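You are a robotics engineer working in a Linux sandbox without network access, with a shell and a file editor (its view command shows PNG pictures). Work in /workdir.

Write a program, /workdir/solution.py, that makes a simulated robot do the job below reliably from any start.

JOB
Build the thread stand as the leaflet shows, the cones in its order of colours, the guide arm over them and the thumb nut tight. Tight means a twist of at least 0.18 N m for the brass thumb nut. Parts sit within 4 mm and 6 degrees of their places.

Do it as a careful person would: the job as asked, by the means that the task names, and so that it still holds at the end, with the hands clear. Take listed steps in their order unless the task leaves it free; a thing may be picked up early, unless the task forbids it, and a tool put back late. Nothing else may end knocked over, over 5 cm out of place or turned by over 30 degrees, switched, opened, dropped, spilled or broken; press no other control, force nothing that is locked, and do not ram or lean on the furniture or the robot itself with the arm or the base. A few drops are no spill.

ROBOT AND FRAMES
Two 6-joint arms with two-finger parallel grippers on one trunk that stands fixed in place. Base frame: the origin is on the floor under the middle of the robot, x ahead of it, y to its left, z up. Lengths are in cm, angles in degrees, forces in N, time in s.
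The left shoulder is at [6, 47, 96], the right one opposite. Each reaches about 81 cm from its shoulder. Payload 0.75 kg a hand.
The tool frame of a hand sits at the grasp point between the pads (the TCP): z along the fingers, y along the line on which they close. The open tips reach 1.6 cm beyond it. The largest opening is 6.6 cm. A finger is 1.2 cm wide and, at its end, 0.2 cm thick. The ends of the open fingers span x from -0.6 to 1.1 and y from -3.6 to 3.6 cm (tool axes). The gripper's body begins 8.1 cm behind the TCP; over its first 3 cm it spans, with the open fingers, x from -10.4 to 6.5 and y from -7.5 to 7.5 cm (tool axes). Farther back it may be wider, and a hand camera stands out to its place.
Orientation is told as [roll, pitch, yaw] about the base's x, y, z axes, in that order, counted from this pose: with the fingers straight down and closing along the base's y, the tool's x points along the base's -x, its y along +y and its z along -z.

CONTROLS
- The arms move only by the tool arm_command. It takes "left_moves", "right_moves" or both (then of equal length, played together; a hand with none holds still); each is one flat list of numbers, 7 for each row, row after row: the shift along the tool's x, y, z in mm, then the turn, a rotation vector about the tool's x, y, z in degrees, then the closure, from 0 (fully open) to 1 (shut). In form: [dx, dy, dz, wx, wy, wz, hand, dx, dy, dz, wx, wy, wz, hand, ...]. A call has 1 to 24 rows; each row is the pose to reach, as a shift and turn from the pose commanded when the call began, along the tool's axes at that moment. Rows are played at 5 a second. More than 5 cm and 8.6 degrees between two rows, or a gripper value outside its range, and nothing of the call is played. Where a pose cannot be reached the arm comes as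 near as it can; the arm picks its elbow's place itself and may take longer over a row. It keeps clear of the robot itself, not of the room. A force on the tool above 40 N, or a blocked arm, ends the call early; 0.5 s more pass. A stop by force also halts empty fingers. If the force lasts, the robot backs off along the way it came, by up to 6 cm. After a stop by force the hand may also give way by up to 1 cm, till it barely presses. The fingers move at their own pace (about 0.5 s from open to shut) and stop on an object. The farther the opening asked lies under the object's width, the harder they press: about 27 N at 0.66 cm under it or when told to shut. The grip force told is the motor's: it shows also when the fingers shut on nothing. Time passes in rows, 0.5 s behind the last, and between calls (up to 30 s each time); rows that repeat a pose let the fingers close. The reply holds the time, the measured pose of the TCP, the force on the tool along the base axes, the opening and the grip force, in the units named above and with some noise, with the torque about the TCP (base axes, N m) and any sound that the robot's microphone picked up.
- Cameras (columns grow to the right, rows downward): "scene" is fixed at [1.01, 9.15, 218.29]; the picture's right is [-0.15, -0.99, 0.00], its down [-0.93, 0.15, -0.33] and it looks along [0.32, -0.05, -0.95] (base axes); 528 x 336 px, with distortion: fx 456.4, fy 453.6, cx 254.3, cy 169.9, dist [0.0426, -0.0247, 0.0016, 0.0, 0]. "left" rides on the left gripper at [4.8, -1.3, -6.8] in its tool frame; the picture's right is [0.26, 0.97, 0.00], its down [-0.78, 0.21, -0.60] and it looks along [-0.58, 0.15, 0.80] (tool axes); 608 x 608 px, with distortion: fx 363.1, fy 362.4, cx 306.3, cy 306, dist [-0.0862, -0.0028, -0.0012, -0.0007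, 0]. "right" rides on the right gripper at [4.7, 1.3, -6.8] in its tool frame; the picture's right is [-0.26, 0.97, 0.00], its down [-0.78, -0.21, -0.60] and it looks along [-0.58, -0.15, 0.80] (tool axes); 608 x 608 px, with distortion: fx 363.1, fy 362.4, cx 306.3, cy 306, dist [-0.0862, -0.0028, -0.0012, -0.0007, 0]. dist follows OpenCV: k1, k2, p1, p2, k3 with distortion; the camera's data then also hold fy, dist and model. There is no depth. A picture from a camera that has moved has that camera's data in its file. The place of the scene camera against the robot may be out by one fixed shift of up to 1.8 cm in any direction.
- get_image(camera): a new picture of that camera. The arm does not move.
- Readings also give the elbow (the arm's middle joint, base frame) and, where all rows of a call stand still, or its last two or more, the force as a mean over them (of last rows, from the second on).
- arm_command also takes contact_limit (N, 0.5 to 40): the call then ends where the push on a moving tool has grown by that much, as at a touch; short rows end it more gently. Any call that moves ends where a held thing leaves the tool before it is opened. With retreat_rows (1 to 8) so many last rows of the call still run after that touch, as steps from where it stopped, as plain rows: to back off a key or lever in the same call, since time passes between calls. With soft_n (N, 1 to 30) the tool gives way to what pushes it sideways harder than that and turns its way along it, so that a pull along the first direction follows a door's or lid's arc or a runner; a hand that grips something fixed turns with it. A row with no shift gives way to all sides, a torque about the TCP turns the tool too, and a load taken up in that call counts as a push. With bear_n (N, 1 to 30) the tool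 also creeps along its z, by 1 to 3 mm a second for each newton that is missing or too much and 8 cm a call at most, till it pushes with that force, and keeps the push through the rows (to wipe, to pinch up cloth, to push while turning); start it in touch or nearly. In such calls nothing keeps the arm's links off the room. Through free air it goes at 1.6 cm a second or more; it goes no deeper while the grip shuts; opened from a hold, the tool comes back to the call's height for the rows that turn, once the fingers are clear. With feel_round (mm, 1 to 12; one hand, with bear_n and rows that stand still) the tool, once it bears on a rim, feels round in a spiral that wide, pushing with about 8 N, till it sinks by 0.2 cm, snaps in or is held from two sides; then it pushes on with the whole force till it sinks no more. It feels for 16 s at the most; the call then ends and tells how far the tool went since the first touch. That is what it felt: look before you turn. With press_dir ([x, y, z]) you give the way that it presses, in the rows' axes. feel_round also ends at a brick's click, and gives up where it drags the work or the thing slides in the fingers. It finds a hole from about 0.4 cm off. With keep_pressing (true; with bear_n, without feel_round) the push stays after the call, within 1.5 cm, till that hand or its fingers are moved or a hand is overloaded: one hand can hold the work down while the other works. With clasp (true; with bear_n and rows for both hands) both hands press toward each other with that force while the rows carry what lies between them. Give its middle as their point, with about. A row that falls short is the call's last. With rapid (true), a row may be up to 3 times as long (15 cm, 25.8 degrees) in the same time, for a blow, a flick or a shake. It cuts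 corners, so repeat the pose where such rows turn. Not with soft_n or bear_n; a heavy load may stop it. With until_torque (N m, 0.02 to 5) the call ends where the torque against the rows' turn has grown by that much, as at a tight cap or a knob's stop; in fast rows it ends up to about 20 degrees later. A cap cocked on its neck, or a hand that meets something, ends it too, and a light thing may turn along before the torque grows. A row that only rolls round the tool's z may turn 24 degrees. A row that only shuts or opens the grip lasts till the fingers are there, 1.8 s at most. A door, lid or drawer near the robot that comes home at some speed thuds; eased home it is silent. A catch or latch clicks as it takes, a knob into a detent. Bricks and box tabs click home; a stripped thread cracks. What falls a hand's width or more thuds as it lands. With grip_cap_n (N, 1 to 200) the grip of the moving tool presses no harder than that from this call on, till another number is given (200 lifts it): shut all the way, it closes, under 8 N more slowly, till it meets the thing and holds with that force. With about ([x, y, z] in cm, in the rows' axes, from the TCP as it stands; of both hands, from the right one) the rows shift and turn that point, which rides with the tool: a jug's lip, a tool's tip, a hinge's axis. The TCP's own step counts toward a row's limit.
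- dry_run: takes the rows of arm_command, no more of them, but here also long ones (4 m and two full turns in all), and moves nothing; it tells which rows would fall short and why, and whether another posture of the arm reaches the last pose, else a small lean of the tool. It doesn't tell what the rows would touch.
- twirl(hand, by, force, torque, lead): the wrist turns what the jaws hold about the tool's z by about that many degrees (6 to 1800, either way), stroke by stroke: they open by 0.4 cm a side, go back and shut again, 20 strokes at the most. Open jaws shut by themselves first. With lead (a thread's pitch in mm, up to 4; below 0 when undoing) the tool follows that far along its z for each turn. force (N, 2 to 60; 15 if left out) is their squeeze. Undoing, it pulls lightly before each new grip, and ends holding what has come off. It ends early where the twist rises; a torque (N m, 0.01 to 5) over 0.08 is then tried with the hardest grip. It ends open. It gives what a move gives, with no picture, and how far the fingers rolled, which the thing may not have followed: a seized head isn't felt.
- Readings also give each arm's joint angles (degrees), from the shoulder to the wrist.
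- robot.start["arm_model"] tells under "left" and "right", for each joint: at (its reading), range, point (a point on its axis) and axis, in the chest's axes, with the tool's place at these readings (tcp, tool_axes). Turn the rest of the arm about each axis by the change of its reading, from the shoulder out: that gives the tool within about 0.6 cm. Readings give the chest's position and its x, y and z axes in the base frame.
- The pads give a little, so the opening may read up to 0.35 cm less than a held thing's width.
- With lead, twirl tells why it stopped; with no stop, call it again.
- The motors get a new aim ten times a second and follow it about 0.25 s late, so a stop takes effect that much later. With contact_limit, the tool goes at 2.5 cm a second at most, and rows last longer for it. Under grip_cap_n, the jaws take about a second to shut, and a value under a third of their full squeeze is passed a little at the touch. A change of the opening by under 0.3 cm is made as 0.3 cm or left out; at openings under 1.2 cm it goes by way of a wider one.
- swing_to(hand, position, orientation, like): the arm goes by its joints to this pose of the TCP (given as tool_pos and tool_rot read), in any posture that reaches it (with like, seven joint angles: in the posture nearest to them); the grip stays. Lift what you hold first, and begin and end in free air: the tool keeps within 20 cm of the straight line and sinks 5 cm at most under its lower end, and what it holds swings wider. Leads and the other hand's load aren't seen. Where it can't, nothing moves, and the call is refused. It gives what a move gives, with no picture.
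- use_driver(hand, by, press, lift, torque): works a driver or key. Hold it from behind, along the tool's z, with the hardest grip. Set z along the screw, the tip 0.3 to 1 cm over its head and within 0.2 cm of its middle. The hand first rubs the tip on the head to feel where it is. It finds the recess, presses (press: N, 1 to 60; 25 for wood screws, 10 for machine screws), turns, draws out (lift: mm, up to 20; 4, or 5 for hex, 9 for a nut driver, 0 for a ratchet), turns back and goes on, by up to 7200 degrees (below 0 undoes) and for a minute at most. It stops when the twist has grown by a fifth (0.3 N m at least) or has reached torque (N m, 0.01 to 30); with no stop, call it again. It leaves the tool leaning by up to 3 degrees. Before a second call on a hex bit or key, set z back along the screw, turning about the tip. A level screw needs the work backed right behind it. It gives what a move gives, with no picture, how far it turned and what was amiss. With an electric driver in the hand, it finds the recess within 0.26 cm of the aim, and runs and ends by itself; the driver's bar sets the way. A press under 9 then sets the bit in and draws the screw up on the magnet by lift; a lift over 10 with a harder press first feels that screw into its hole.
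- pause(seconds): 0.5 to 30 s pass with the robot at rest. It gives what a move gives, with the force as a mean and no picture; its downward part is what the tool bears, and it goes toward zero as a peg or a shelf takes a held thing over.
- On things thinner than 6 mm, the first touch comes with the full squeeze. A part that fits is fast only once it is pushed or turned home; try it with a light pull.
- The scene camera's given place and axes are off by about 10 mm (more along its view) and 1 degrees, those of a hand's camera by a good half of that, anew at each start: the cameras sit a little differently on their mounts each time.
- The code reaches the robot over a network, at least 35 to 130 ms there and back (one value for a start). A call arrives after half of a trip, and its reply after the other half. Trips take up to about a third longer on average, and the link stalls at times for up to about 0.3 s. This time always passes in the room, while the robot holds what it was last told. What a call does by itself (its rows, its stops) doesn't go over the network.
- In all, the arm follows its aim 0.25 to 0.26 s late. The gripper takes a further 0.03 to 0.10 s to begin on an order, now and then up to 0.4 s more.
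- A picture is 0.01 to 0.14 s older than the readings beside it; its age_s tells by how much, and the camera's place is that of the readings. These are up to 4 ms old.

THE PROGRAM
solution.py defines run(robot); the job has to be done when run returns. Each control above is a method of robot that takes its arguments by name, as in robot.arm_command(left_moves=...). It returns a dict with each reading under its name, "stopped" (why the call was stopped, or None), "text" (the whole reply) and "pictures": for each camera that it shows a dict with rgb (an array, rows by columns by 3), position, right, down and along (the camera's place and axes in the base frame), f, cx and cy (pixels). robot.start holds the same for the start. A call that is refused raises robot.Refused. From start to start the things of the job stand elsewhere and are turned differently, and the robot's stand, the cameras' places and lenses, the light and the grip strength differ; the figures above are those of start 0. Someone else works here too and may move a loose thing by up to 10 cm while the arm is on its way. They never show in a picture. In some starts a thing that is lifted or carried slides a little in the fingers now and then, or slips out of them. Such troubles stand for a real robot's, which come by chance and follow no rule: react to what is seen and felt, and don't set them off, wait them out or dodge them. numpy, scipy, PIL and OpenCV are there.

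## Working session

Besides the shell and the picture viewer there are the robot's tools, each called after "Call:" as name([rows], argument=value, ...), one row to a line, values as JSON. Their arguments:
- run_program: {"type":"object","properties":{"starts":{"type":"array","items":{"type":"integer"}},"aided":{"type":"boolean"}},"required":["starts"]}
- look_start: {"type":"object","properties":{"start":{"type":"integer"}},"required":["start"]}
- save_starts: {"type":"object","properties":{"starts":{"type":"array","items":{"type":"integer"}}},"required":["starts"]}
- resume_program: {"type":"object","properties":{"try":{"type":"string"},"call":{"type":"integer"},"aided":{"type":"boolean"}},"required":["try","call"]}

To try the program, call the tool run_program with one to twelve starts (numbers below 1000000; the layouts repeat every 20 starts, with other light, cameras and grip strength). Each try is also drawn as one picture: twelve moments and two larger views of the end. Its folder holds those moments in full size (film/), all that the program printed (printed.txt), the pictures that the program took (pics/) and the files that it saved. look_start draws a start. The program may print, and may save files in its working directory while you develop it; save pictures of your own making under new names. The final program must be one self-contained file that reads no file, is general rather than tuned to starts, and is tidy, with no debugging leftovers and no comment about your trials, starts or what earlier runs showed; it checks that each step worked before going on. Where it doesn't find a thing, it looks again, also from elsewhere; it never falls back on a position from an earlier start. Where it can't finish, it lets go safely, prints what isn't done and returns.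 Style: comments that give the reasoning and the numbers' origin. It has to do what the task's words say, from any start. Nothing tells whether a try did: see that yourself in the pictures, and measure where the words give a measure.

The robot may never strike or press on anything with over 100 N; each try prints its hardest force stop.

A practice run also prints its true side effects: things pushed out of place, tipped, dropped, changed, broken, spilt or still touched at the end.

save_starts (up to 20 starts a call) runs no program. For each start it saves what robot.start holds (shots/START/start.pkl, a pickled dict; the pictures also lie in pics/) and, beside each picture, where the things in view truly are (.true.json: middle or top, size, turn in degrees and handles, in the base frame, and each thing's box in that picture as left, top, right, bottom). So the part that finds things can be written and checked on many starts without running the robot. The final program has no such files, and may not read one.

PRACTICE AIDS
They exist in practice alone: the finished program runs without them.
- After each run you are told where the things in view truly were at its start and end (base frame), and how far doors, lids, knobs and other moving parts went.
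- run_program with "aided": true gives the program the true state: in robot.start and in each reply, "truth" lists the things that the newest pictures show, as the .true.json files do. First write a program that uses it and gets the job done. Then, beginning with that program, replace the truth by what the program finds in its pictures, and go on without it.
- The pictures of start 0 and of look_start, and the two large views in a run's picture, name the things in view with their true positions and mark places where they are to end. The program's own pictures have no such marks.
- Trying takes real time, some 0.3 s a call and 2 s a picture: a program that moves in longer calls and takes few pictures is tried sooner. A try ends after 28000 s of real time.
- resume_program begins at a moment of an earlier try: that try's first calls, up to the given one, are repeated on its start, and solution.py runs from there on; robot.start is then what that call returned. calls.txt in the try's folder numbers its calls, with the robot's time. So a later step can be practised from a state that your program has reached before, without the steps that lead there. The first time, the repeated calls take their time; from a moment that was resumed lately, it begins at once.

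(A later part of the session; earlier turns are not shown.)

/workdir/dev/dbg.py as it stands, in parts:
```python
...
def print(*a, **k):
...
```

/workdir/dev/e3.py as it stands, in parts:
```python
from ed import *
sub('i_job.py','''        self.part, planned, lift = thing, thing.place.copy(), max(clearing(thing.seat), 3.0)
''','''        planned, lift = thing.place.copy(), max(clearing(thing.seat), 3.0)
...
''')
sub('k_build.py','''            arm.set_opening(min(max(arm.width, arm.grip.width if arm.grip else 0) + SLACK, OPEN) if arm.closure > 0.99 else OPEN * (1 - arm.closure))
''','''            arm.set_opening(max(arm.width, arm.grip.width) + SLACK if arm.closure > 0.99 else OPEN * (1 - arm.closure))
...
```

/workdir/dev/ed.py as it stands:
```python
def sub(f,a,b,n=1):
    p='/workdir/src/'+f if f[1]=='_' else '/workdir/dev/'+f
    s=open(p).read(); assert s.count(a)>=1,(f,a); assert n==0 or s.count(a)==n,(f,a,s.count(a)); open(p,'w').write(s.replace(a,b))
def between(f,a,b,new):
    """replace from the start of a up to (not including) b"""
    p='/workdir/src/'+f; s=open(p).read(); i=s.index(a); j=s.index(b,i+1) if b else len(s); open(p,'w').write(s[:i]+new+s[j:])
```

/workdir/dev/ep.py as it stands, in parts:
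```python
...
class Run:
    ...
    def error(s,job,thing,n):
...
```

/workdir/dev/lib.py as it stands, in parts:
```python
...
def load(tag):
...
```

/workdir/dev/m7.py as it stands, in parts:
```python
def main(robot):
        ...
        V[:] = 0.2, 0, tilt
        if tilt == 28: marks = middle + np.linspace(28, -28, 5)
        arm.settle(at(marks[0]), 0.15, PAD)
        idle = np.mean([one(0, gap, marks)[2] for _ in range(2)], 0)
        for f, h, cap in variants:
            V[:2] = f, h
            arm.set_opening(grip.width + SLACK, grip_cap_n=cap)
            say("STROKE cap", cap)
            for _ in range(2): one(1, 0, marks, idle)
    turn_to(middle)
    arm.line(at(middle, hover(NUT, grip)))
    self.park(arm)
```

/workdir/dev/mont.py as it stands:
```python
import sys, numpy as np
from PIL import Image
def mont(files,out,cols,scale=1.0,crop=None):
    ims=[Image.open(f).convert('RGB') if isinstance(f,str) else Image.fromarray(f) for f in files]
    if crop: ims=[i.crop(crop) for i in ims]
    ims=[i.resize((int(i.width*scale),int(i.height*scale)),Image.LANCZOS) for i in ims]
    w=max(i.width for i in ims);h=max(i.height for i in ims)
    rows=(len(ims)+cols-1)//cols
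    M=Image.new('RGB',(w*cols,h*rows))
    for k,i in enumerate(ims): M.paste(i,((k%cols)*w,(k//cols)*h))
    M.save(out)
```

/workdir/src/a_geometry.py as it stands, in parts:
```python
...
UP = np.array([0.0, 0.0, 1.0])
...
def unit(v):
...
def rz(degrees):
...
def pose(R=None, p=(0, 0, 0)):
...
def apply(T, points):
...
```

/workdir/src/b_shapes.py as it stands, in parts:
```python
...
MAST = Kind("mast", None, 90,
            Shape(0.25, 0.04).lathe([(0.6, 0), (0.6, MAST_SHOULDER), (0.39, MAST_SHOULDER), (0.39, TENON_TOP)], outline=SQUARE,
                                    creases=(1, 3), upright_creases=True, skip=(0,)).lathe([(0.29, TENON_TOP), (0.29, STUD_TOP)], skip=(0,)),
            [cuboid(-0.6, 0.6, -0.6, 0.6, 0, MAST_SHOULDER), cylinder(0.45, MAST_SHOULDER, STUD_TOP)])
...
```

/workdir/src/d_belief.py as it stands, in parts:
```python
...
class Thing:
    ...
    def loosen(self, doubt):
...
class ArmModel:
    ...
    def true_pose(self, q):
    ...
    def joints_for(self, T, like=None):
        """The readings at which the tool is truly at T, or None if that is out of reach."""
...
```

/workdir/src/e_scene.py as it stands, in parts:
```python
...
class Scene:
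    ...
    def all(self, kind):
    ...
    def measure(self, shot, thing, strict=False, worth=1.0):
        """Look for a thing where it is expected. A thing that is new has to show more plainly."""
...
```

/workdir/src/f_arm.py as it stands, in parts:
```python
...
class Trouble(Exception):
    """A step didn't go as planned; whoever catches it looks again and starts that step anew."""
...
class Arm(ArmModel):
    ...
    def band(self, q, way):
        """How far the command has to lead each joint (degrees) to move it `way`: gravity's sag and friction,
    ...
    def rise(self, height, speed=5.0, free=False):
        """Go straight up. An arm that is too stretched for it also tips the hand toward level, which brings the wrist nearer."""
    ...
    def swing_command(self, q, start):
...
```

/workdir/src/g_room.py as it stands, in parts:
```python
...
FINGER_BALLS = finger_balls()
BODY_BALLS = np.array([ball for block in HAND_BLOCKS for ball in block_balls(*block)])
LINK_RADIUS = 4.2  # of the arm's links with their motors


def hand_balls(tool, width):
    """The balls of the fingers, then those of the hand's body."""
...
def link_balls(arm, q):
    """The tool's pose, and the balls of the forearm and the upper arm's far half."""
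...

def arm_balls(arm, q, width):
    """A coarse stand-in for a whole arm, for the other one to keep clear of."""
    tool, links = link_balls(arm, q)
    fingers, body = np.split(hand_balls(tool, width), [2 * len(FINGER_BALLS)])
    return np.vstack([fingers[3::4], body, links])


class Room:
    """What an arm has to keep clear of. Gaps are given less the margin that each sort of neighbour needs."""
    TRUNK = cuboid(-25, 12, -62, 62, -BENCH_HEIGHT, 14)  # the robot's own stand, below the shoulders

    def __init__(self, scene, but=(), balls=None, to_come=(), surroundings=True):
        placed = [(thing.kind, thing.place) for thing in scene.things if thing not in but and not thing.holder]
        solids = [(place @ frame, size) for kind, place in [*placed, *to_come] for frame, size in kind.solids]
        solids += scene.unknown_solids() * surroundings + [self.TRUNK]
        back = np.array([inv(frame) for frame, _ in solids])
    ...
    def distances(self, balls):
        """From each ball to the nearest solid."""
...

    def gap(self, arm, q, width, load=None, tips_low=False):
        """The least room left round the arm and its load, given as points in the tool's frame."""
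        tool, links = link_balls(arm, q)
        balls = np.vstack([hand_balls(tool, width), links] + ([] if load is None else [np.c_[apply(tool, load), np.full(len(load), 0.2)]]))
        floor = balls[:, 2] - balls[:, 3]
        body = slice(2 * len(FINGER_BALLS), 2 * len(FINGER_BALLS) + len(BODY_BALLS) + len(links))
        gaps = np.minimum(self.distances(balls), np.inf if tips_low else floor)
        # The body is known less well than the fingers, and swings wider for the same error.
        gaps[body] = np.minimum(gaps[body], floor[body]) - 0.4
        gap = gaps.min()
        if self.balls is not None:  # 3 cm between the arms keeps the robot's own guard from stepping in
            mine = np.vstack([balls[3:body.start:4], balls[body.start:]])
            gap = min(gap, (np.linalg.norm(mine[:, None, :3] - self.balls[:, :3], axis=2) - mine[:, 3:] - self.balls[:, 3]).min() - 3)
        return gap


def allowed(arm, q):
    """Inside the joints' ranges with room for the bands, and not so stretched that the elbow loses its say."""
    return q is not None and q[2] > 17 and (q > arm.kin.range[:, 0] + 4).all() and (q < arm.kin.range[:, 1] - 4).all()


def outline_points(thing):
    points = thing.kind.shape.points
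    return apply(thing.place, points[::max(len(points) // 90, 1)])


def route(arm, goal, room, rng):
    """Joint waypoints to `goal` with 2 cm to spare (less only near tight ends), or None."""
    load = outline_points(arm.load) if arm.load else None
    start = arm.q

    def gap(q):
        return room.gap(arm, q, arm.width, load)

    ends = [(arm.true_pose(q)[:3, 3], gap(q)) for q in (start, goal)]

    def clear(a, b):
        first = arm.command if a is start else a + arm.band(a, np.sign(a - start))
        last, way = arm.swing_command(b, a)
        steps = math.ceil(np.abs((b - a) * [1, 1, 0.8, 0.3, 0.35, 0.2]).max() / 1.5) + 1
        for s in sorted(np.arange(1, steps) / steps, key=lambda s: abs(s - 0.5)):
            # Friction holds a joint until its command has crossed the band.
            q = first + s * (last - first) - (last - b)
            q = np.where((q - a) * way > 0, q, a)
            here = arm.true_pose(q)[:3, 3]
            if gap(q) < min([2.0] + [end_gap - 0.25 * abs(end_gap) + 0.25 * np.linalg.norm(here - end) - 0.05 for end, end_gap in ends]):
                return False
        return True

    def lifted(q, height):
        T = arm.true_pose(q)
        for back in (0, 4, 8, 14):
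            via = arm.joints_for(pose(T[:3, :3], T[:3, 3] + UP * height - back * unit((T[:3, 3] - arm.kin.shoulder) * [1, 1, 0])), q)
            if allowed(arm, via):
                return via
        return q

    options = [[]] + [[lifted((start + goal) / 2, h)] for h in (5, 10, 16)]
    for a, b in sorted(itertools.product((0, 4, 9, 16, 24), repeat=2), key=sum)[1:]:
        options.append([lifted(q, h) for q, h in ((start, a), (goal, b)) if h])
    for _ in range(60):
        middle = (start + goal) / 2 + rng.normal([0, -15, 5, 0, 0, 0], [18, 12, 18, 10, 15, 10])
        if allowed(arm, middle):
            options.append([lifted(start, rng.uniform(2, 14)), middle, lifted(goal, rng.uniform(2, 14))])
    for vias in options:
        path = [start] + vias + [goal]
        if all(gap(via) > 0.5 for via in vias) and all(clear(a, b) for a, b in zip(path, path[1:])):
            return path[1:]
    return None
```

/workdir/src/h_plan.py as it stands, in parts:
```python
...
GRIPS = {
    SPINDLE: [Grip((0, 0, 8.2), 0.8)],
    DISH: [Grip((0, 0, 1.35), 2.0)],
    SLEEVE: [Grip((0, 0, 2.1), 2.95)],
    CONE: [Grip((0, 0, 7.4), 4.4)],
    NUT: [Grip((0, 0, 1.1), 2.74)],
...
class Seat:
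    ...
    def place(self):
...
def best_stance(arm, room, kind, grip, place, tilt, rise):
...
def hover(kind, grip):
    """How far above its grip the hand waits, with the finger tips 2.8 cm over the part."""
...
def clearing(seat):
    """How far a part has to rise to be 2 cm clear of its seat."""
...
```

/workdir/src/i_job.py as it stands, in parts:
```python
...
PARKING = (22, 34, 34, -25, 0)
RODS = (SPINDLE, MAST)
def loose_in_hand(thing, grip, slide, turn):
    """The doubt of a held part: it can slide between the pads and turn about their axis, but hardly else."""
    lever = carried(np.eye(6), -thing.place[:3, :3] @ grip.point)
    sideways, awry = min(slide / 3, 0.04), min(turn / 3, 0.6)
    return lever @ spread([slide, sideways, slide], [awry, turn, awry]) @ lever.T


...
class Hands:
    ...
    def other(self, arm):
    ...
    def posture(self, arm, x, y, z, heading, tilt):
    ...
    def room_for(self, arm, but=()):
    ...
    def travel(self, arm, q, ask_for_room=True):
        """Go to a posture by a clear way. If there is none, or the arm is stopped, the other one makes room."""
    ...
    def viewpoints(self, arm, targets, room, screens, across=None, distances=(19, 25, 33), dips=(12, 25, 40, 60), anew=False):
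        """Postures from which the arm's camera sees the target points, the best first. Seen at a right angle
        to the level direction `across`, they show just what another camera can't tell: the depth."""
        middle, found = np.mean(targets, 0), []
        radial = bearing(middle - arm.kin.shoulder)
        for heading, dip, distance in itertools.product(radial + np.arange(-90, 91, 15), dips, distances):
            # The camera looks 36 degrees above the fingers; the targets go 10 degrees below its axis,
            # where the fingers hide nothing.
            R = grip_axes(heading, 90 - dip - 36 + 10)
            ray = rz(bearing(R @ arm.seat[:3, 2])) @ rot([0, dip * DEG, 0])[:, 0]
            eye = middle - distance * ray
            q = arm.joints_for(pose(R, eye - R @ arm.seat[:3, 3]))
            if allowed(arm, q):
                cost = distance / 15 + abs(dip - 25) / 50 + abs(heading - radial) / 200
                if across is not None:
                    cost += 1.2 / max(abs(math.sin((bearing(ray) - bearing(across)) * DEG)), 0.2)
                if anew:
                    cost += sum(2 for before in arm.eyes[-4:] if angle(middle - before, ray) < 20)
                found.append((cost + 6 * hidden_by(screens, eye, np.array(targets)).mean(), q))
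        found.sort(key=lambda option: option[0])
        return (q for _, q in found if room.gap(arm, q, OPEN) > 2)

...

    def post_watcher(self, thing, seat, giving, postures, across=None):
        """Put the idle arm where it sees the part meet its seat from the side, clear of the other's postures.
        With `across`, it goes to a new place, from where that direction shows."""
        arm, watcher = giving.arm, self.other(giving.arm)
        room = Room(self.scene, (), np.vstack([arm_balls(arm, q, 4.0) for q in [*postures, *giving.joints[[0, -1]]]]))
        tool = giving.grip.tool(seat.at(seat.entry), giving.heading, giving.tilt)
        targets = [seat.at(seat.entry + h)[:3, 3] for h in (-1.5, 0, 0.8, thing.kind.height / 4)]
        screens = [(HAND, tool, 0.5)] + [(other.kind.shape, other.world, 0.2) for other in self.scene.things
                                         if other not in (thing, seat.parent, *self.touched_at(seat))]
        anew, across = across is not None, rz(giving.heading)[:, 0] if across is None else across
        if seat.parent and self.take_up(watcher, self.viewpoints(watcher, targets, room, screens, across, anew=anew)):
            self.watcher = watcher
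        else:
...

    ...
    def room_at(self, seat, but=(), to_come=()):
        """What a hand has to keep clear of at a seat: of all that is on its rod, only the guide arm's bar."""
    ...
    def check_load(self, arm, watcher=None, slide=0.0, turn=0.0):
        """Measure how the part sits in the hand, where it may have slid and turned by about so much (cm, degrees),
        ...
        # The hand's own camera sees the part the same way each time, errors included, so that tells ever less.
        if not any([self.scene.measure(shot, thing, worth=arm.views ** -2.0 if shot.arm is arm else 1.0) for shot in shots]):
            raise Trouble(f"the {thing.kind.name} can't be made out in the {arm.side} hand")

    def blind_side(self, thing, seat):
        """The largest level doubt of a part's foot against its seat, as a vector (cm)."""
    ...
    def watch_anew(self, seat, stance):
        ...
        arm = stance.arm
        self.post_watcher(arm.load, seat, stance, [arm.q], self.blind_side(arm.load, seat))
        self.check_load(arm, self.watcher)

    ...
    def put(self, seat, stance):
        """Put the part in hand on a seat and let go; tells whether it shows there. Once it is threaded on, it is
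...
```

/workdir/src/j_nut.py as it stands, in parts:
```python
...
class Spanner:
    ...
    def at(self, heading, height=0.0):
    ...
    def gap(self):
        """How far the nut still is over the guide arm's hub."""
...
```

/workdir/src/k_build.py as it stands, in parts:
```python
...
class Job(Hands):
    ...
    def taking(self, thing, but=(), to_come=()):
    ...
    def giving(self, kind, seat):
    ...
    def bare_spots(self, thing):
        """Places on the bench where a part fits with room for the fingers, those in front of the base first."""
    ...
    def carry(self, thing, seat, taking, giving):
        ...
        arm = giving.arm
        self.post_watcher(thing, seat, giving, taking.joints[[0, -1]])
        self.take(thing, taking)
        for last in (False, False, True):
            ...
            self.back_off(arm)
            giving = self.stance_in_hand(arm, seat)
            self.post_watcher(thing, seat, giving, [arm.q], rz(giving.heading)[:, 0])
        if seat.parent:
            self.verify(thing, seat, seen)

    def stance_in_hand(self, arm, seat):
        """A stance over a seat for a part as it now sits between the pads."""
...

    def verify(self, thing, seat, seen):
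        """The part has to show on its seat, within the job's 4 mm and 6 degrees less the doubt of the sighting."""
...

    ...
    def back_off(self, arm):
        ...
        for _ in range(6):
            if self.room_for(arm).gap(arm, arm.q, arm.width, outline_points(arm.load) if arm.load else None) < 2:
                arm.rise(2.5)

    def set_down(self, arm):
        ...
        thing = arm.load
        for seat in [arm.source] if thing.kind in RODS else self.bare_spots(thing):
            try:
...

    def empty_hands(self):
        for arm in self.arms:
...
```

```bash
cd /workdir/runs/027_start53; sed -n '555,586p;664,720p' dbg.txt | cut -c1-190 | grep -v "can't be made out" | head -80; sed -n '68,81p;240,262p' dbg.txt | cut -c1-150
```

```text
TAKE #480 guid13 [ 32.91 -26.25   0.01] right tilt 20 heading 252 grip [-6.   -5.    1.05] cost 0.9 cpu 192
   #481 swing r [ 36.  41.  32.  34.  85. -54.] miss [ 0.29  0.21 -0.58 -0.12  0.47  0.58]
   #483 swing r [ 40.  32.  88. -11.  80. 151.] miss [ 0.11  0.01 -0.4  -0.06  0.48 -0.03]
   #484 swing r [ 40.  36.  89. -12.  74. 152.] miss [ 0.04 -0.34 -0.19  0.07  0.3  -0.18]
   #485 open r 2.9 t641 F[0.4, 1.2, 2.3] M[-0.08, 0.14, -0.07] w3.00 g0
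    o212 r 
   #487 line r z4.2 miss [-0.01 -0.08 -0.21] [-0.05  0.16  0.06] t643 F[0.9, 1.8, 2.4] M[-0.12, 0.15, -0.1] w3.00 g0
    o213 r 
   #489 line r z2.1 miss [-0.23 -0.2  -0.18] [-0.25  0.39  0.06] t644 F[-5.9, -4.7, 2.5] M[-0.1, 0.19, -0.08] w3.00 g0
   #490 line r z2.1 miss [-0.16 -0.12 -0.04] [-0.11  0.27  0.  ] t646 F[2.0, 1.3, 1.2] M[-0.11, 0.03, 0.01] w3.00 g0
   #491 line r z2.1 miss [-0.05 -0.04  0.02] [-0.02  0.15  0.02] t646 F[1.7, 1.4, 1.4] M[0.08, -0.14, 0.02] w3.00 g0
    o214 r 
   #493 open r 0.0 t648 F[-2.9, -3.6, 2.7] M[0.28, -0.22, 0.02] w1.27 g33
   #494 line r z5.1 miss [-0.14 -0.18 -0.05] [-0.06 -0.05  0.16] t650 F[-1.3, -1.5, -6.0] M[0.15, -0.24, 0.02] w1.27 g33
   held #495 o214r+0.71/3/1.0 o215r+0.63/7/0.3 [0.35 0.   0.96] pitch 20.4 roll 0.3 sd [0.04 0.03 0.05]
PUT #495 [51.4   0.37 19.98] heading 89 cost 0.5 watcher True
   #496 swing r [ 40.  34.  87. -12.  79. 151.] miss [-0.03  0.06 -0.22  0.   -0.02 -0.09]
   #497 swing r [ 42.  38.  45.  15.  86. -47.] miss [-2.68  0.06 -0.37 -2.88 -0.2   3.93]
    o216 r -cone10 0.36/0.04/2/0.6
   #500 line r z29.5 miss [ 2.26 -2.27  0.08] [ 0.13  0.04 -2.76] t658 F[-12.8, -11.9, -6.7] M[0.07, -0.09, -0.02] w1.30 g33
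   #501 line r z31.9 miss [-0.09  0.07 -0.2 ] [-0.21  0.32  0.18] t660 F[-6.3, -5.5, -3.1] M[0.09, -0.21, -0.12] w1.27 g33
   #502 line r z34.6 miss [ 0.13 -0.02  0.17] [ 0.53 -0.03 -0.17] t661 F[13.6, 11.3, 6.3] M[-0.25, 0.1, 0.03] w1.30 g33
JUMP #503 guid13
   #503 open l 6.6 t661 F[2.3, -1.4, -1.0] M[0.04, 0.0, -0.03] w6.59 g0
   #504 line r z37.0 miss [0.09 0.01 0.17] [ 0.26 -0.07 -0.13] t664 F[14.3, 12.2, 7.0] M[-0.21, 0.13, 0.03] w1.27 g33
   #505 line r z39.3 miss [ 0.09 -0.03  0.2 ] [ 0.19 -0.23 -0.11] t665 F[12.1, 9.1, 5.9] M[-0.23, 0.12, 0.04] w1.27 g33
   #506 line r z41.6 miss [ 0.16 -0.03  0.45] [ 0.56 -0.39 -0.14] t666 F[4.9, 4.3, -0.4] M[-0.18, 0.01, -0.02] w1.27 g33
   #507 line r z43.7 miss [ 0.18 -0.15 -0.11] [ 0.12  0.21 -0.3 ] t668 F[0.6, 1.9, -3.0] M[-0.16, 0.02, 0.0] w1.27 g33
   #579 open l 6.6 
   held #586 o296r-0.39/87/1.2 o297r+0.55/87/1.1 [0.17 0.03 0.91] pitch 40.1 roll 2.9 sd [0.05 0.03 0.05]
   held #587 o297r+0.55/87/1.1 o298r+0.56/9/0.8 [0.2  0.03 0.87] pitch 40.2 roll 3.3 sd [0.05 0.03 0.04]
   #588 swing l [ 38. -29. 113.   4.  98.  17.] miss [ 0.06  0.    0.24  0.08 -0.13 -0.2 ]
PUT #588 [ 39.6 -28.8   0. ] heading 150 cost 2.0 watcher False
   #589 swing r [ 35.  24.  32.  30.  94. -41.] miss [ 0.11  0.56 -0.89 -0.    0.77  0.41]
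   #590 swing r [   6.   39.   89.   19.   91. -152.] miss [ 0.08 -0.05 -0.43 -0.19  0.27  0.12]
   #591 swing r [   6.   44.   89.   19.   86. -153.] miss [ 0.05 -0.2  -0.13 -0.15  0.18 -0.11]
   held #592 o298r+0.56/9/0.8 o299r+0.60/4/1.0 [0.18 0.03 0.9 ] pitch 40.0 roll 3.4 sd [0.04 0.03 0.04]
   #593 line r z1.7 miss [ 0.28  0.04 -0.46] [-0.35 -0.29 -0.61] t750 F[-9.7, -1.8, 12.9] M[0.16, -0.06, 0.07] w1.30 g33
   held #594 o299r+0.60/4/1.0 o300r+0.65/4/0.4 [0.17 0.03 0.92] pitch 40.0 roll 3.4 sd [0.04 0.03 0.04]
   offset [ 0.14  0.28 -0.06] lean 0.5 yaw 0.6 entry 0.00 height 0.00
   #595 open r 2.9 t753 F[1.2, 0.5, -0.3] M[0.05, 0.06, 0.02] w2.89 g0
   #596 line r z6.3 miss [-0.1  -0.01  0.03] [ 0.03 -0.04 -0.01] t754 F[7.7, 0.1, -4.6] M[0.02, -0.28, -0.1] w2.89 g0
    o301 r 
   #598 swing l [ 47.  11. 101.  -2.  17.  10.] miss [-0.07 -0.22  0.03  0.29  0.16 -0.15]
   #598 open l 6.6 t758 F[-4.8, 5.9, 0.1] M[0.15, 0.22, 0.03] w6.59 g0
TAKE #598 guid13 [ 39.29 -28.47  -0.2 ] right tilt 20 heading 151 grip [-6.   -5.    1.05] cost 0.9 cpu 269
   #599 swing r [  10.   29.  105.   13.   65. -149.] miss [-0.02  0.14 -0.35  0.05  0.48 -0.17]
   #599 open r 2.9 t759 F[8.0, 0.6, -3.6] M[0.05, 0.22, 0.03] w2.89 g0
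    o302 r 
   #601 line r z3.9 miss [-0.01 -0.03 -0.1 ] [ 0.07  0.   -0.31] t761 F[1.5, -0.2, 2.7] M[-0.07, 0.23, 0.1] w2.89 g0
    o303 r 
   #603 line r z1.9 miss [-0.07  0.01 -0.07] [0.06 0.15 0.02] t763 F[1.2, 0.3, 2.4] M[-0.03, 0.24, 0.07] w2.89 g0
    o304 r 
   #605 line r z1.8 miss [-0.42 -0.05 -0.35] [-0.05  0.7  -0.08] t764 F[-8.2, -1.6, 2.2] M[0.03, -0.25, -0.09] w2.89 g0
   #606 line r z1.9 miss [-0.11 -0.01 -0.09] [-0.03  0.03 -0.12] t765 F[2.7, -0.2, 3.0] M[0.01, 0.21, -0.02] w2.89 g0
   #607 open r 0.0 t766 F[6.5, 1.1, 7.9] M[-0.14, 0.12, 0.11] w1.30 g34
   #608 line r z4.9 miss [-0.13 -0.06  0.01] [-0.3   0.12 -0.12] t768 F[-0.6, -0.3, -4.7] M[0.03, -0.26, -0.07] w1.30 g33
   held #609 o304r+0.76/3/0.9 o305r+0.70/7/2.9 [ 0.12 -0.01  0.86] pitch 20.1 roll -0.1 sd [0.04 0.03 0.05]
PUT #609 [51.39  0.38 19.97] heading 89 cost 0.5 watcher True
   #610 swing r [  10.   26.  103.   13.   70. -149.] miss [-0.24  0.2  -0.21  0.06  0.09 -0.15]
   #611 swing r [ 42.  37.  47.  14.  85. -46.] miss [ 0.02  0.27  0.41  0.29  0.07 -0.44]
JUMP #613 guid13
   held #613 o306r+0.69/13/1.4 o307l-0.26/20/4.3 [ 0.11 -0.01  0.85] pitch 22.8 roll -0.4 sd [0.04 0.03 0.05]
  LINEUP #613 [0. 0. 0.]
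   #614 line r z25.3 miss [0.01 0.03 0.12] [0.36 0.09 0.28] t774 F[12.2, 10.7, 2.1] M[-0.23, 0.15, 0.03] w1.27 g33
   #615 line r z25.3 miss [ 0.02 -0.01 -0.06] [ 0.1   0.08 -0.06] t775 F[-0.2, -0.6, -5.5] M[0.04, -0.21, -0.09] w1.27 g33
   held #617 o308r+0.67/2/0.8 o309l+0.68/3/2.7 [ 0.12 -0.    0.8 ] pitch 23.0 roll -0.6 sd [0.03 0.03 0.04]
   #618 line r z25.2 miss [0.03 0.09 0.02] [0.05 0.12 0.04] t778 F[12.6, 10.4, 1.8] M[-0.24, 0.12, 0.03] w1.27 g33
   #619 line r z25.2 miss [-0.08  0.1   0.02] [0.09 0.09 0.02] t779 F[10.8, 9.1, 2.5] M[-0.22, 0.17, 0.03] w1.27 g33
   #620 line r z25.2 miss [ 0.09 -0.    0.06] [ 0.02 -0.14 -0.07] t780 F[3.1, 2.8, -1.7] M[0.03, -0.13, -0.04] w1.27 g33
   held #622 o310r+0.67/2/0.5 o311l+0.68/2/0.9 [ 0.12 -0.    0.79] pitch 23.0 roll -0.6 sd [0.03 0.03 0.04]
   #623 line r z25.2 miss [ 0.03  0.13 -0.06] [ 0.07  0.29 -0.23] t782 F[4.0, 3.9, -2.5] M[0.03, 0.05, -0.05] w1.27 g33
   #624 line r z25.2 miss [ 0.05  0.06 -0.08] [ 0.14 -0.11 -0.07] t783 F[9.3, 7.8, 3.0] M[-0.26, 0.14, 0.12] w1.27 g32
   #625 line r z25.2 miss [ 0.04  0.05 -0.1 ] [ 0.05 -0.1  -0.06] t784 F[10.1, 7.3, 2.3] M[-0.21, 0.12, 0.09] w1.27 g34
   held #627 o312r+0.67/2/0.6 o313l+0.69/2/0.8 [ 0.12 -0.    0.79] pitch 23.1 roll -0.6 sd [0.04 0.03 0.04]
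   #628 line r z23.9 miss [ 0.04 -0.12  0.06] [-0.17  0.05 -0.09] t787 F[2.4, 1.9, 3.3] M[-0.23, 0.13, 0.03] w1.27 g33
   held #630 o314r+0.69/2/1.0 o315l+0.67/4/1.0 [ 0.12 -0.01  0.81] pitch 23.0 roll -0.5 sd [0.03 0.02 0.04]
   offset [ 0.08  0.14 20.72] lean 0.2 yaw -0.6 entry 21.95 height 19.00
  LINEUP #630 [-0.  0.  0.]
   #63 line r z14.7 miss [-0.05  0.03 -0.04] [-0.08 -0.12 -0.05] t98 F[-0.6, -0.1, -4.1] M[0.14, -0.21, -0.02] w2.35 g0
    o28 r 
    o29 l 
   offset [-0.01 -0.04  0.96] lean 0.5 yaw -0.0 entry 3.20 height 1.00
REFUSED swing_to it found no way there; nothing moved
   #66 swing l [ 50.  11. 129.  19.   3.  -8.] miss [ -0.29   0.06   0.4   20.14  -0.64 -19.6 ]
REFUSED swing_to it found no way there; nothing moved
   #67 swing l [ 51.  13. 125.   8.   4.   3.] miss [-0.13  0.02  0.28  3.46 -0.48 -2.93]
REFUSED swing_to it found no way there; nothing moved
REFUSED swing_to it found no way there; nothing moved
TROUBLE in swing 67 Refusal swing_to was refused: it found no way there; nothing moved
TROUBLE in travel 67 Trouble no clear way for the right arm
   #68 swing l [ 41.  16. 120.  68.  18. -78.] miss [ 0.03  0.01  0.08 -0.13 -0.11  0.14]
   #68 open l 6.6 t107 F[-5.0, 3.3, 3.0] M[0.1, -0.19, 0.12] w6.59 g0
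   offset [-0.04  0.01  2.33] lean 0.8 yaw 0.0 entry 9.50 height 2.20
   #210 swing r [58. 19. 99. -6. 26.  6.] miss [ 0.16  0.02  0.11 -0.57  0.16  0.64]
   #210 open r 6.6 t283 F[-3.9, -7.4, -1.0] M[0.15, -0.16, 0.02] w6.59 g0
TAKE #210 dish5 [33.02 19.08  0.01] left tilt 0 heading -46 grip [0.   0.   1.35] cost 0.0 cpu 96
TROUBLE in travel 210 Trouble no clear way for the right arm
PRINT #210 no clear way for the right arm
   #210 open l 3.5 t283 F[4.9, -5.2, -1.7] M[-0.1, -0.05, 0.01] w3.48 g0
   #211 line l z18.0 miss [0.02 0.08 0.01] [ 0.08 -0.08  0.14] t286 F[-12.3, 13.1, -3.8] M[-0.15, -0.17, 0.05] w3.48 g0
   #212 line l z20.5 miss [ 0.02 -0.03 -0.03] [0.13 0.06 0.02] t287 F[-11.2, 12.4, -2.9] M[-0.14, -0.19, 0.02] w3.48 g0
   #213 line l z23.1 miss [-0.08 -0.11 -0.11] [-0.13  0.15  0.02] t288 F[12.6, -13.7, -0.5] M[0.3, -0.04, 0.07] w3.48 g0
   #214 line l z25.7 miss [-0.03  0.03  0.14] [-0.1  -0.14 -0.47] t290 F[-2.9, 4.0, -1.6] M[0.0, -0.06, 0.1] w3.48 g0
   #215 line l z28.0 miss [-0.13 -0.01  0.23] [ 0.11  0.03 -0.3 ] t292 F[9.8, -9.8, 0.0] M[0.11, 0.16, 0.1] w3.48 g0
   #216 line l z30.3 miss [ 0.18  0.12 -0.75] [0.75 0.3  0.22] t293 F[-0.4, 1.4, -4.5] M[-0.13, -0.14, 0.08] w3.48 g0
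   #216 open r 6.6 t293 F[-0.5, 0.3, 1.2] M[0.13, -0.13, 0.07] w6.59 g0
   #217 line r z21.6 miss [-0.05  0.14  0.15] [ 0.07 -0.06 -0.  ] t295 F[-0.2, -0.2, -6.3] M[0.17, -0.19, 0.0] w6.59 g0
   #218 line r z23.9 miss [0.27 0.21 1.71] [ 1.69 -1.04 -0.12] t296 F[-1.1, -1.2, -12.3] M[0.37, -0.36, 0.04] w6.59 g0
   #219 line r z24.7 miss [0.22 0.29 1.99] [ 1.86 -1.5   0.18] t297 F[-2.2, -1.8, -14.7] M[0.47, -0.33, -0.02] w6.59 g0
   #220 line r z25.2 miss [0.34 0.32 1.99] [ 1.95 -1.65  0.04] t299 F[-4.2, -4.8, -15.3] M[0.48, -0.33, -0.03] w6.59 g0
   #221 line r z25.7 miss [0.37 0.39 1.97] [ 2.07 -1.58  0.05] t300 F[-6.2, -4.8, -17.4] M[0.43, -0.33, 0.02] w6.59 g0
   #222 line r z26.3 miss [0.48 0.53 1.95] [ 2.37 -1.83 -0.16] t302 F[-6.0, -6.1, -18.0] M[0.34, -0.24, 0.02] w6.59 g0
   #223 swing l [ 38. -29. 113.   4.  98.  18.] miss [ 0.03 -0.12  0.18 -0.04 -0.07  0.15]
   #224 swing r [58. 19. 99. -5. 26.  6.] miss [-0.09  0.06 -0.38  0.83  0.33 -0.84]
   #224 open r 6.6 t309 F[-0.4, 1.0, 3.7] M[-0.14, 0.14, -0.03] w6.59 g0
```

```bash
cd /workdir/dev; export OMP_NUM_THREADS=1 OPENBLAS_NUM_THREADS=1; python ov.py 027_start53 3 0.75 215 216 217; python - <<'EOF'
import pickle,numpy as np
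log=[l for l in pickle.load(open('/workdir/runs/027_start53/log.pkl','rb')) if 'refused' not in l[2]]
for i in range(494,501):
    n,k,r=log[i]
    print(i,n,{a:np.round(b,1).tolist() for a,b in k.items() if a in('position','orientation','like')}, r.get('clock'), r.get('right_joint angles'), r.get('right_wrist_force'), r.get('left_joint angles'), r.get('left_tool_pos'), r.get('right_tool_pos'), len(k.get('right_moves',[]))//7)
    if n!='get_image': print('    ',[l for l in r['text'].splitlines() if ':' not in l or 'sound' in l][:3])
    else: print('    ',[(t['name'][:8],t['centre'],t['yaw'],t['tilt']) for t in r['truth'] if 'guide' in t['name'] or 'mast' in t['name']])
EOF
sed -n 140,172p ../src/a_geometry.py
```

```text
494 arm_command {} 649.9 [39.7, 38.3, 0.0, 88.6, -11.8, 73.6, 152.1] [-1.3, -1.5, -6.0] [46.8, 10.5, 0.0, 101.9, -1.8, 17.3, 10.6] [43.42, 7.45, 100.22] [39.72, -24.15, 79.51] 6
     []
495 get_image {} None None None None None None 0
     [('square m', [50.5, 0.0, 86.0], 1.0, 0), ('thread g', [34.7, -27.3, 78.0], 72.0, 0)]
496 swing_to {'position': [40.4, -23.6, 85.6], 'orientation': [0.4, -20.6, -107.5], 'like': [39.7, 31.6, 0.0, 86.5, -11.5, 79.3, 151.0]} 651.6 [39.6, 34.1, 0.0, 87.3, -11.5, 78.9, 151.0] [-1.0, -1.1, -6.0] [46.8, 10.5, 0.0, 101.9, -1.8, 17.3, 10.6] [43.42, 7.45, 100.25] [39.81, -24.1, 83.53] 0
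     []
497 swing_to {'position': [44.6, -5.2, 101.8], 'orientation': [1.2, -19.0, 90.0], 'like': [42.2, 37.5, 0.0, 44.0, 14.8, 86.6, -47.4]} 655.0 [39.3, 37.9, 0.0, 44.6, 11.7, 86.1, -43.4] [-1.5, -17.9, -5.4] [46.8, 10.4, 0.0, 101.9, -1.8, 17.3, 10.6] [43.38, 7.45, 100.28] [47.37, -7.91, 100.74] 0
     []
498 get_image {} None None None None None None 0
     [('square m', [50.4, 0.1, 86.0], 0.0, 1), ('thread g', [52.4, -4.2, 99.2], -118.0, 19)]
499 get_image {} None None None None None None 0
     [('square m', [50.4, 0.1, 86.0], 0.0, 1), ('thread g', [52.4, -4.2, 99.2], -118.0, 19)]
500 arm_command {} 658.3 [42.1, 39.3, 0.0, 37.3, 11.5, 91.9, -42.0] [-12.8, -11.9, -6.7] [46.8, 10.4, 0.0, 101.9, -1.8, 17.2, 10.6] [43.41, 7.44, 100.34] [45.37, -5.99, 103.19] 4
     []
    def inverse(self, T):
        """Joint angles with the elbow up and the forearm rolled by 90 degrees at most, or None."""
        w = T[:3, 3] - self.hand * T[:3, 2] - self.shoulder
        d = np.linalg.norm(w)
        if not 5 < d < self.upper + self.fore - 0.02:
            return None
        yaw, lean = math.atan2(w[1], w[0]), math.atan2(math.hypot(w[0], w[1]), w[2])
        shoulder = lean - math.acos((self.upper ** 2 + d * d - self.fore ** 2) / (2 * self.upper * d)) - self.upper_lean
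        fore = lean + math.acos((self.fore ** 2 + d * d - self.upper ** 2) / (2 * self.fore * d))
        M = (rot(UP * yaw) @ rot([0, fore, 0])).T @ T[:3, :3] @ self.tool[:3, :3].T
        s = math.copysign(1, M[0, 2])
        wrist = math.atan2(s * M[1, 2], s * M[0, 2]), s * math.acos(np.clip(M[2, 2], -1, 1)), math.atan2(s * M[2, 1], -s * M[2, 0])
        return np.degrees([yaw * self.signs[0], shoulder, fore - shoulder,
                           wrist[0] * self.signs[1], wrist[1], wrist[2] * self.signs[2]])

    @staticmethod
    def nearest(q, like):
        """Of the wrist's two postures for the same pose, the one nearer to `like`."""
        flipped = np.r_[q[:3], wrapped(q[3] + 180), -q[4], wrapped(q[5] + 180)]
        return min((q, flipped), key=lambda c: np.abs(c - like).sum())

    def refined(self, q, T):
        """Joint readings are rounded to 0.1 degrees (1 mm at full reach); the tool's pose is finer."""
        weights = np.r_[[1 / 0.01] * 3, [1 / (0.03 * DEG)] * 3]
        rows = np.vstack([self.jacobian(q) * weights[:, None], np.eye(6) / 0.05])
        misses = np.r_[twist_between(self.forward(q), T) * weights, np.zeros(6)]
        return q + np.linalg.lstsq(rows, misses, rcond=None)[0]

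    def levers(self, q):
        """Gravity's lever (m) about each joint, summed over the elbow, the wrist and the hand."""
        T, points, axes = self.chain(q)
        masses = np.array([points[2], points[4], points[4] + 8 * T[:3, 2]])
        arms = np.cross(masses[None] - points[:, None], -UP) @ axes[:, :, None]
```

View /workdir/v/a.png

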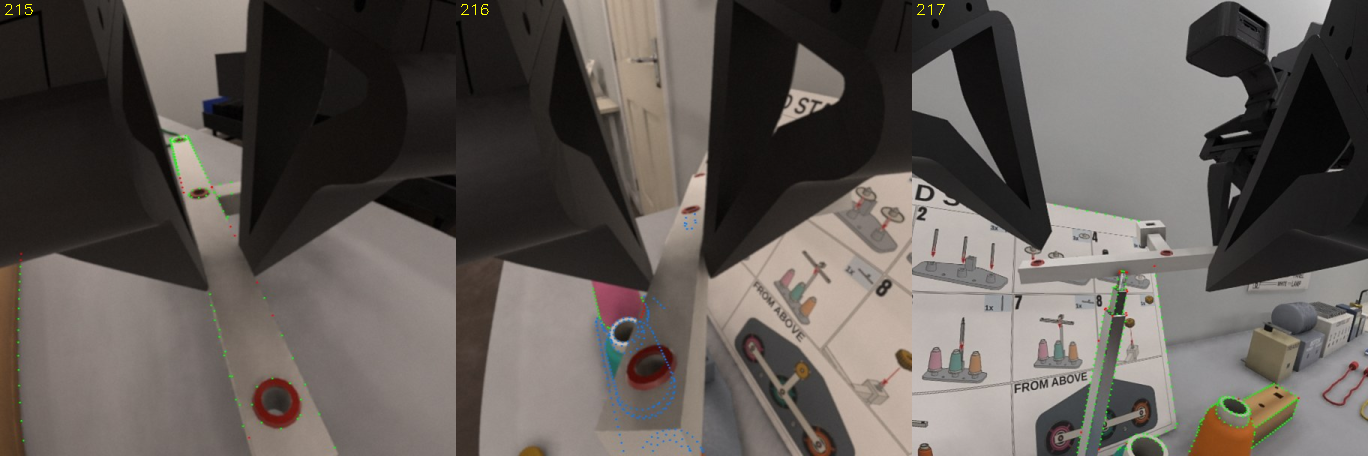

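```bash
cd /workdir/dev; export OMP_NUM_THREADS=1 OPENBLAS_NUM_THREADS=1; ls ../runs/027_start53/snap | sort -n | awk '$1+0>485 && $1+0<505' | tr '\n' ' '; cat > r1.py <<'EOF'
from lib import *
class _U(pickle.Unpickler):
    def persistent_load(self,p): return None if p[0]=='robot' else GRIPS[globals()[p[1]]][p[2]] if p[0]=='grip' else globals()[p[1]]
job,arm,w,a,k,seat,n=_U(open('/workdir/runs/027_start53/snap/497.pkl','rb')).load()
room=job.room_for(arm); load=outline_points(arm.load); dense=apply(arm.load.place,arm.load.kind.shape.points)
A=np.array([39.6,34.1,87.3,-11.5,78.9,151.0]); B=np.array([42,38,45,14.8,86.3,-47.2])
mast=Room(job.scene,[t for t in job.scene.things if t.kind is not MAST],surroundings=False)
for lag in (0,0.03,0.06,0.1,-0.05):
    out=[]
    for s in np.arange(0.6,1.1,0.025):
        q=A+(B-A)*min(s,1); q[5]=A[5]+(B-A)[5]*min(s-lag,1)
        T=arm.true_pose(q); out.append((room.gap(arm,q,arm.width,load), mast.distances(np.c_[apply(T,dense),np.zeros(len(dense))]).min()))
    print(lag,np.round(np.array(out).T,1),sep='\n')
EOF
python r1.py; cat jl.py | head -30
```

```text
494.pkl 497.pkl 502.pkl 0
[[ 1.5  2.   2.5  3.   3.2  1.9  0.6 -0.5 -0.1  0.   0.5  1.4  1.1 -0.4 -1.8 -2.8 -3.5 -3.5 -3.5 -3.5 -3.5]
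 [ 8.6  7.3  6.   4.6  3.3  2.   0.8 -0.3 -0.2 -0.3  0.5  1.6  1.9  0.9  0.2  1.   2.   2.   2.   2.   2. ]]
0.03
[[ 1.5  2.   2.5  3.   3.6  2.9  1.6  0.4 -0.3  0.1 -0.2  0.6  1.5  0.7 -0.8 -2.1 -3.  -3.4 -3.5 -3.5 -3.5]
 [ 9.5  8.2  6.9  5.6  4.3  3.   1.8  0.6 -0.3 -0.1 -0.2  0.8  1.6  1.6  0.6  0.8  1.7  2.   2.   2.   2. ]]
0.06
[[ 1.6  2.   2.5  2.9  3.5  3.8  2.6  1.4  0.4 -0.2  0.  -0.3  0.7  1.8  0.4 -0.9 -2.2 -3.  -3.3 -3.5 -3.5]
 [10.2  9.1  7.9  6.6  5.3  4.   2.8  1.6  0.4 -0.4 -0.2 -0.1  0.9  1.8  1.2  0.7  1.4  1.6  1.9  2.   2. ]]
0.1
[[ 1.7  2.   2.5  2.9  3.4  3.8  3.9  2.7  1.5  0.7 -0.2 -0.  -0.4  0.7  1.7  0.7 -0.6 -1.6 -2.6 -2.9 -3.5]
 [10.9 10.   8.9  7.7  6.5  5.3  4.   2.8  1.6  0.5 -0.3  0.1 -0.2  0.8  1.8  1.2  1.2  1.3  1.5  1.7  2. ]]
-0.05
[[ 1.5  2.   2.5  2.7  1.5  0.4 -0.6 -0.7  0.1  1.1  1.8  0.8 -0.6 -1.8 -2.6 -3.2 -3.5 -3.5 -3.5 -3.5 -3.5]
 [ 6.9  5.5  4.2  2.8  1.5  0.3 -0.5 -0.5 -0.1  1.   1.9  1.7  0.8  0.1  0.5  1.2  2.   2.   2.   2.   2. ]]
from lib import *
# usage: jl.py run a b side : joint moves and lags per call
log=[l for l in load(sys.argv[1]) if 'refused' not in l[2]]; a,b=int(sys.argv[2]),int(sys.argv[3]); side=sys.argv[4]
kin=Kinematics(log[0][2],side); T=None; q0=None; c=None
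for n,(name,kw,r) in enumerate(log[:b+1]):
    if side+'_width' not in r: continue
    q=np.array(r[side+'_joint angles'])[Kinematics.JOINTS]; q=kin.refined(q,pose(from_rpy(r[side+'_tool_rot']),r[side+'_tool_pos']))
    mine=False
    if name=='swing_to' and kw['hand']==side: c1=np.array(kw['like'])[Kinematics.JOINTS]; mine=True; rows=0
    elif name=='arm_command' and side+'_moves' in kw and c is not None:
        R=np.reshape(kw[side+'_moves'],(-1,7)); T=kin.forward(c)@pose(rot(R[-1,3:6]*DEG),R[-1,:3]/10); c1=kin.nearest(kin.inverse(T),c)
        for _ in range(4): c1=c1+np.linalg.solve(kin.jacobian(c1),twist_between(kin.forward(c1),T))
        mine=True; rows=len(R)
    if mine:
        if n>=a: print(n,rows,'dc',c1-c,'dq',q-q0,'lag',c1-q)
        c=c1
    elif n>=a and np.abs(q-q0).max()>0.02: print(n,'creep',q-q0)
    q0=q
```

```bash
cd /workdir/dev; cat > e4.py <<'EOF'
from ed import *
between('g_room.py','def arm_balls(','class Room','''def outline_balls(kind, place):
    points = kind.shape.points[::max(len(kind.shape.points) // 150, 1)]
    return np.c_[apply(place, points), np.full(len(points), 0.2)]


def load_balls(arm, tool):
    return outline_balls(arm.load.kind, tool @ arm.load.place) if arm.load else np.zeros((0, 4))


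def arm_balls(arm, q, width):
    """A coarse stand-in for a whole arm with its load, for the other one to keep clear of."""
    tool, links = link_balls(arm, q)
    fingers, body = np.split(hand_balls(tool, width), [2 * len(FINGER_BALLS)])
    return np.vstack([fingers[3::4], body, links, load_balls(arm, tool)[::4]])


''')
between('g_room.py','    def gap(self','def allowed(','''    def gaps(self, arm, q, width, loaded=False, tips_low=False):
        """The least room left round the arm: toward the things, and toward the other arm."""
        tool, links = link_balls(arm, q)
        balls = np.vstack([hand_balls(tool, width), links] + [load_balls(arm, tool)] * loaded)
        floor = balls[:, 2] - balls[:, 3]
        body = slice(2 * len(FINGER_BALLS), 2 * len(FINGER_BALLS) + len(BODY_BALLS) + len(links))
        gaps = np.minimum(self.distances(balls), np.inf if tips_low else floor)
        # The body is known less well than the fingers, and swings wider for the same error.
        gaps[body] = np.minimum(gaps[body], floor[body]) - 0.4
        if self.balls is None:
            return np.array([gaps.min(), FAR])
        mine = np.vstack([balls[3:body.start:4], balls[body], balls[body.stop::4]])
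        apart = np.linalg.norm(mine[:, None, :3] - self.balls[:, :3], axis=2) - mine[:, 3:] - self.balls[:, 3]
        return np.array([gaps.min(), apart.min() - 3])  # 3 cm between the arms keeps the robot's own guard from stepping in

    def gap(self, arm, q, width, **options):
        return self.gaps(arm, q, width, **options).min()


''')
sub('g_room.py','''LINK_RADIUS = 4.2  # of the arm's links with their motors
''','''LINK_RADIUS = 4.2  # of the arm's links with their motors
FAR = 100.0  # the gap to what isn't there
''')
between('g_room.py','def outline_points(',None,'''def route(arm, goal, room, rng):
    """Joint waypoints to `goal` with 2 cm to spare (less only near tight ends), or None."""
    start = arm.q

    def gaps(q):
        return room.gaps(arm, q, arm.width, loaded=True)

    def corners(q):
        tool = arm.true_pose(q)
        return np.vstack([tool[:3, 3], load_balls(arm, tool)[::10, :3]])

    ends = [(corners(q), gaps(q)) for q in (start, goal)]
    if ends[1][1].min() < -0.3:
        return None

    def clear(a, b):
        first = arm.command if a is start else a + arm.band(a, np.sign(a - start))
        last, way = arm.swing_command(b, a)
        steps = math.ceil(np.abs((b - a) * [1, 1, 0.8, 0.3, 0.35, 0.3]).max() / 1.5) + 1
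        for s in sorted(np.arange(1, steps) / steps, key=lambda s: abs(s - 0.5)):
            # Friction holds a joint until its command has crossed the band.
            q = first + s * (last - first) - (last - b)
            q = np.where((q - a) * way > 0, q, a)
            needed = [tight - 0.25 * np.abs(tight) + 0.25 * np.linalg.norm(corners(q) - end, axis=1).max() - 0.05 for end, tight in ends]
            if (gaps(q) < np.minimum(np.minimum(*needed), 2.0)).any():
                return False
        return True

    def lifted(q, height, back=0.0):
        """The same hand higher up and drawn back toward the shoulder, the farther where the reach asks for it."""
        T = arm.true_pose(q)
        for more in (0, 4, 8, 14):
            via = arm.joints_for(pose(T[:3, :3], T[:3, 3] + UP * height - (back + more) * unit((T[:3, 3] - arm.kin.shoulder) * [1, 1, 0])), q)
            if allowed(arm, via):
                return via
        return q

    options = [[]] + [[lifted((start + goal) / 2, h)] for h in (5, 10, 16)]
    for a, b in sorted(itertools.product((0, 4, 9, 16, 24), repeat=2), key=sum)[1:]:
        options.append([lifted(q, h) for q, h in ((start, a), (goal, b)) if h])
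    options += [[lifted(start, h, back)] for h in (0, 5) for back in (6, 14)]
    for _ in range(80):
        middle = (start + goal) / 2 + rng.normal([0, -15, 5, 0, 0, 0], [18, 12, 18, 10, 15, 10])
        if allowed(arm, middle):
            leaving, arriving = (lifted(q, rng.uniform(1, 14), max(rng.uniform(-10, 12), 0)) for q in (start, goal))
            options.append([leaving, middle, arriving])
    for vias in options:
        path = [start] + vias + [goal]
        if all(gaps(via).min() > 0.5 for via in vias) and all(clear(a, b) for a, b in zip(path, path[1:])):
            return path[1:]
    return None


''')
sub('i_job.py','''            if allowed(arm, q):
                cost = distance''','''            if allowed(arm, q) and abs(q[4]) > 8:  # with a straight wrist, the robot may split the roll another way
                cost = distance''')
sub('i_job.py','''        room = Room(self.scene, (), np.vstack([arm_balls(arm, q, 4.0) for q in [*postures, *giving.joints[[0, -1]]]]))
''','''        room = Room(self.scene, (), np.vstack([arm_balls(arm, q, 4.0) for q in [arm.q, *postures, *giving.joints[[0, -1]]]]
                                              + [outline_balls(thing.kind, seat.at(h))[::4] for h in (seat.height, seat.entry + 2)]))
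''')
sub('i_job.py','def post_watcher(self, thing, seat, giving, postures, across=None):','def post_watcher(self, thing, seat, giving, postures=(), across=None):')
sub('i_job.py','self.post_watcher(arm.load, seat, stance, [arm.q], self.blind_side(arm.load, seat))','self.post_watcher(arm.load, seat, stance, across=self.blind_side(arm.load, seat))')
sub('i_job.py','''        if not any([self.scene.measure(shot, thing, worth=arm.views ** -2.0 if shot.arm is arm else 1.0) for shot in shots]):
            raise Trouble(f"the {thing.kind.name} can't be made out in the {arm.side} hand")
''','''        for _ in range(2):
            if any([self.scene.measure(shot, thing, worth=arm.views ** -2.0 if shot.arm is arm else 1.0) for shot in shots]):
                return
            thing.loosen(loose_in_hand(thing, grip, 1.0, 18))
            arm.views = 1
        raise Trouble(f"the {thing.kind.name} can't be made out in the {arm.side} hand")
''')
sub('i_job.py','min(turn / 3, 0.6)','min(turn / 3, 0.5 + turn / 15)')
sub('k_build.py','''        self.post_watcher(thing, seat, giving, taking.joints[[0, -1]])
''','''        self.travel(arm, taking.joints[-1])
        self.post_watcher(thing, seat, giving, taking.joints[:1])
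''')
sub('k_build.py','''            giving = self.stance_in_hand(arm, seat)
            self.post_watcher(thing, seat, giving, [arm.q], rz(giving.heading)[:, 0])
''','''            giving = self.stance_in_hand(arm, [seat])[1]
            self.post_watcher(thing, seat, giving, across=rz(giving.heading)[:, 0])
''')
between('k_build.py','    def stance_in_hand(','    def verify(','''    def stance_in_hand(self, arm, seats):
        """The first of the seats that a part can be brought to as it now sits between the pads, and the stance for it."""
        thing = arm.load
        self.check_load(arm, None, 0.1, 1.5)
        tilt = math.degrees(math.atan2(-thing.place[0, 2], -thing.place[2, 2]))
        for seat in seats:
            option = best_stance(arm, self.room_at(seat), thing.kind, arm.grip, seat.place, tilt, max(hover(thing.kind, arm.grip), clearing(seat)))
            if option:
                return seat, option
        raise Trouble(f"the {arm.side} arm can't set the {thing.kind.name} down as it holds it")

''')
between('k_build.py','''        for seat in [arm.source] if thing.kind in RODS''','    def empty_hands(','''        seat, giving = self.stance_in_hand(arm, [arm.source] if thing.kind in RODS else self.bare_spots(thing))
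        self.post_watcher(thing, seat, giving)
        self.put(seat, giving)

''')
sub('k_build.py','''            if self.room_for(arm).gap(arm, arm.q, arm.width, outline_points(arm.load) if arm.load else None) < 2:
                arm.rise(2.5)
''','''            to_things, to_other = self.room_for(arm).gaps(arm, arm.q, arm.width, loaded=True)
            if to_things < 2 and to_other > 0:
                arm.rise(2.5)
''')
EOF
python e4.py; grep -n "outline_points\|\.gap(" ../src/*.py; cat > r2.py <<'EOF'
from lib import *
class _U(pickle.Unpickler):
    def persistent_load(self,p): return None if p[0]=='robot' else GRIPS[globals()[p[1]]][p[2]] if p[0]=='grip' else globals()[p[1]]
job,arm,w,a,k,seat,n=_U(open('/workdir/runs/027_start53/snap/494.pkl','rb')).load()
B=np.array([42,38,45,14.8,86.3,-47.2])
t=time.time(); print(route(arm,B,job.room_for(arm),job.rng), time.time()-t)
o=job.other(arm); o.q=job.posture(o,*PARKING)
t=time.time(); print(route(arm,B,job.room_for(arm),job.rng), time.time()-t, job.room_for(arm).gaps(arm,B,1.3,True))
EOF
export OMP_NUM_THREADS=1 OPENBLAS_NUM_THREADS=1; python r2.py
```

```text
../src/h_plan.py:75:        gap = min(gap, room.gap(arm, q, grip.width + SLACK, tips_low=True))
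../src/h_plan.py:121:        return all(allowed(arm, q) and q[2] > 24 and abs(q[4]) > 14 and room.gap(arm, q, grip.width + SLACK) > 1 for q in joints)
../src/i_job.py:107:        return (q for _, q in found if room.gap(arm, q, OPEN) > 2)
../src/j_nut.py:62:        gap = self.gap()
../src/j_nut.py:86:        self.gap()
None 0.006636381149291992
[array([ 39.64,  29.45,  84.83, -11.25,  85.93, 149.72]), array([ 41.54,  31.35,  38.99,  14.88,  98.62, -44.24]), array([ 42. ,  38. ,  45. ,  14.8,  86.3, -47.2])] 0.7033188343048096 [ 1.76 26.29]
```

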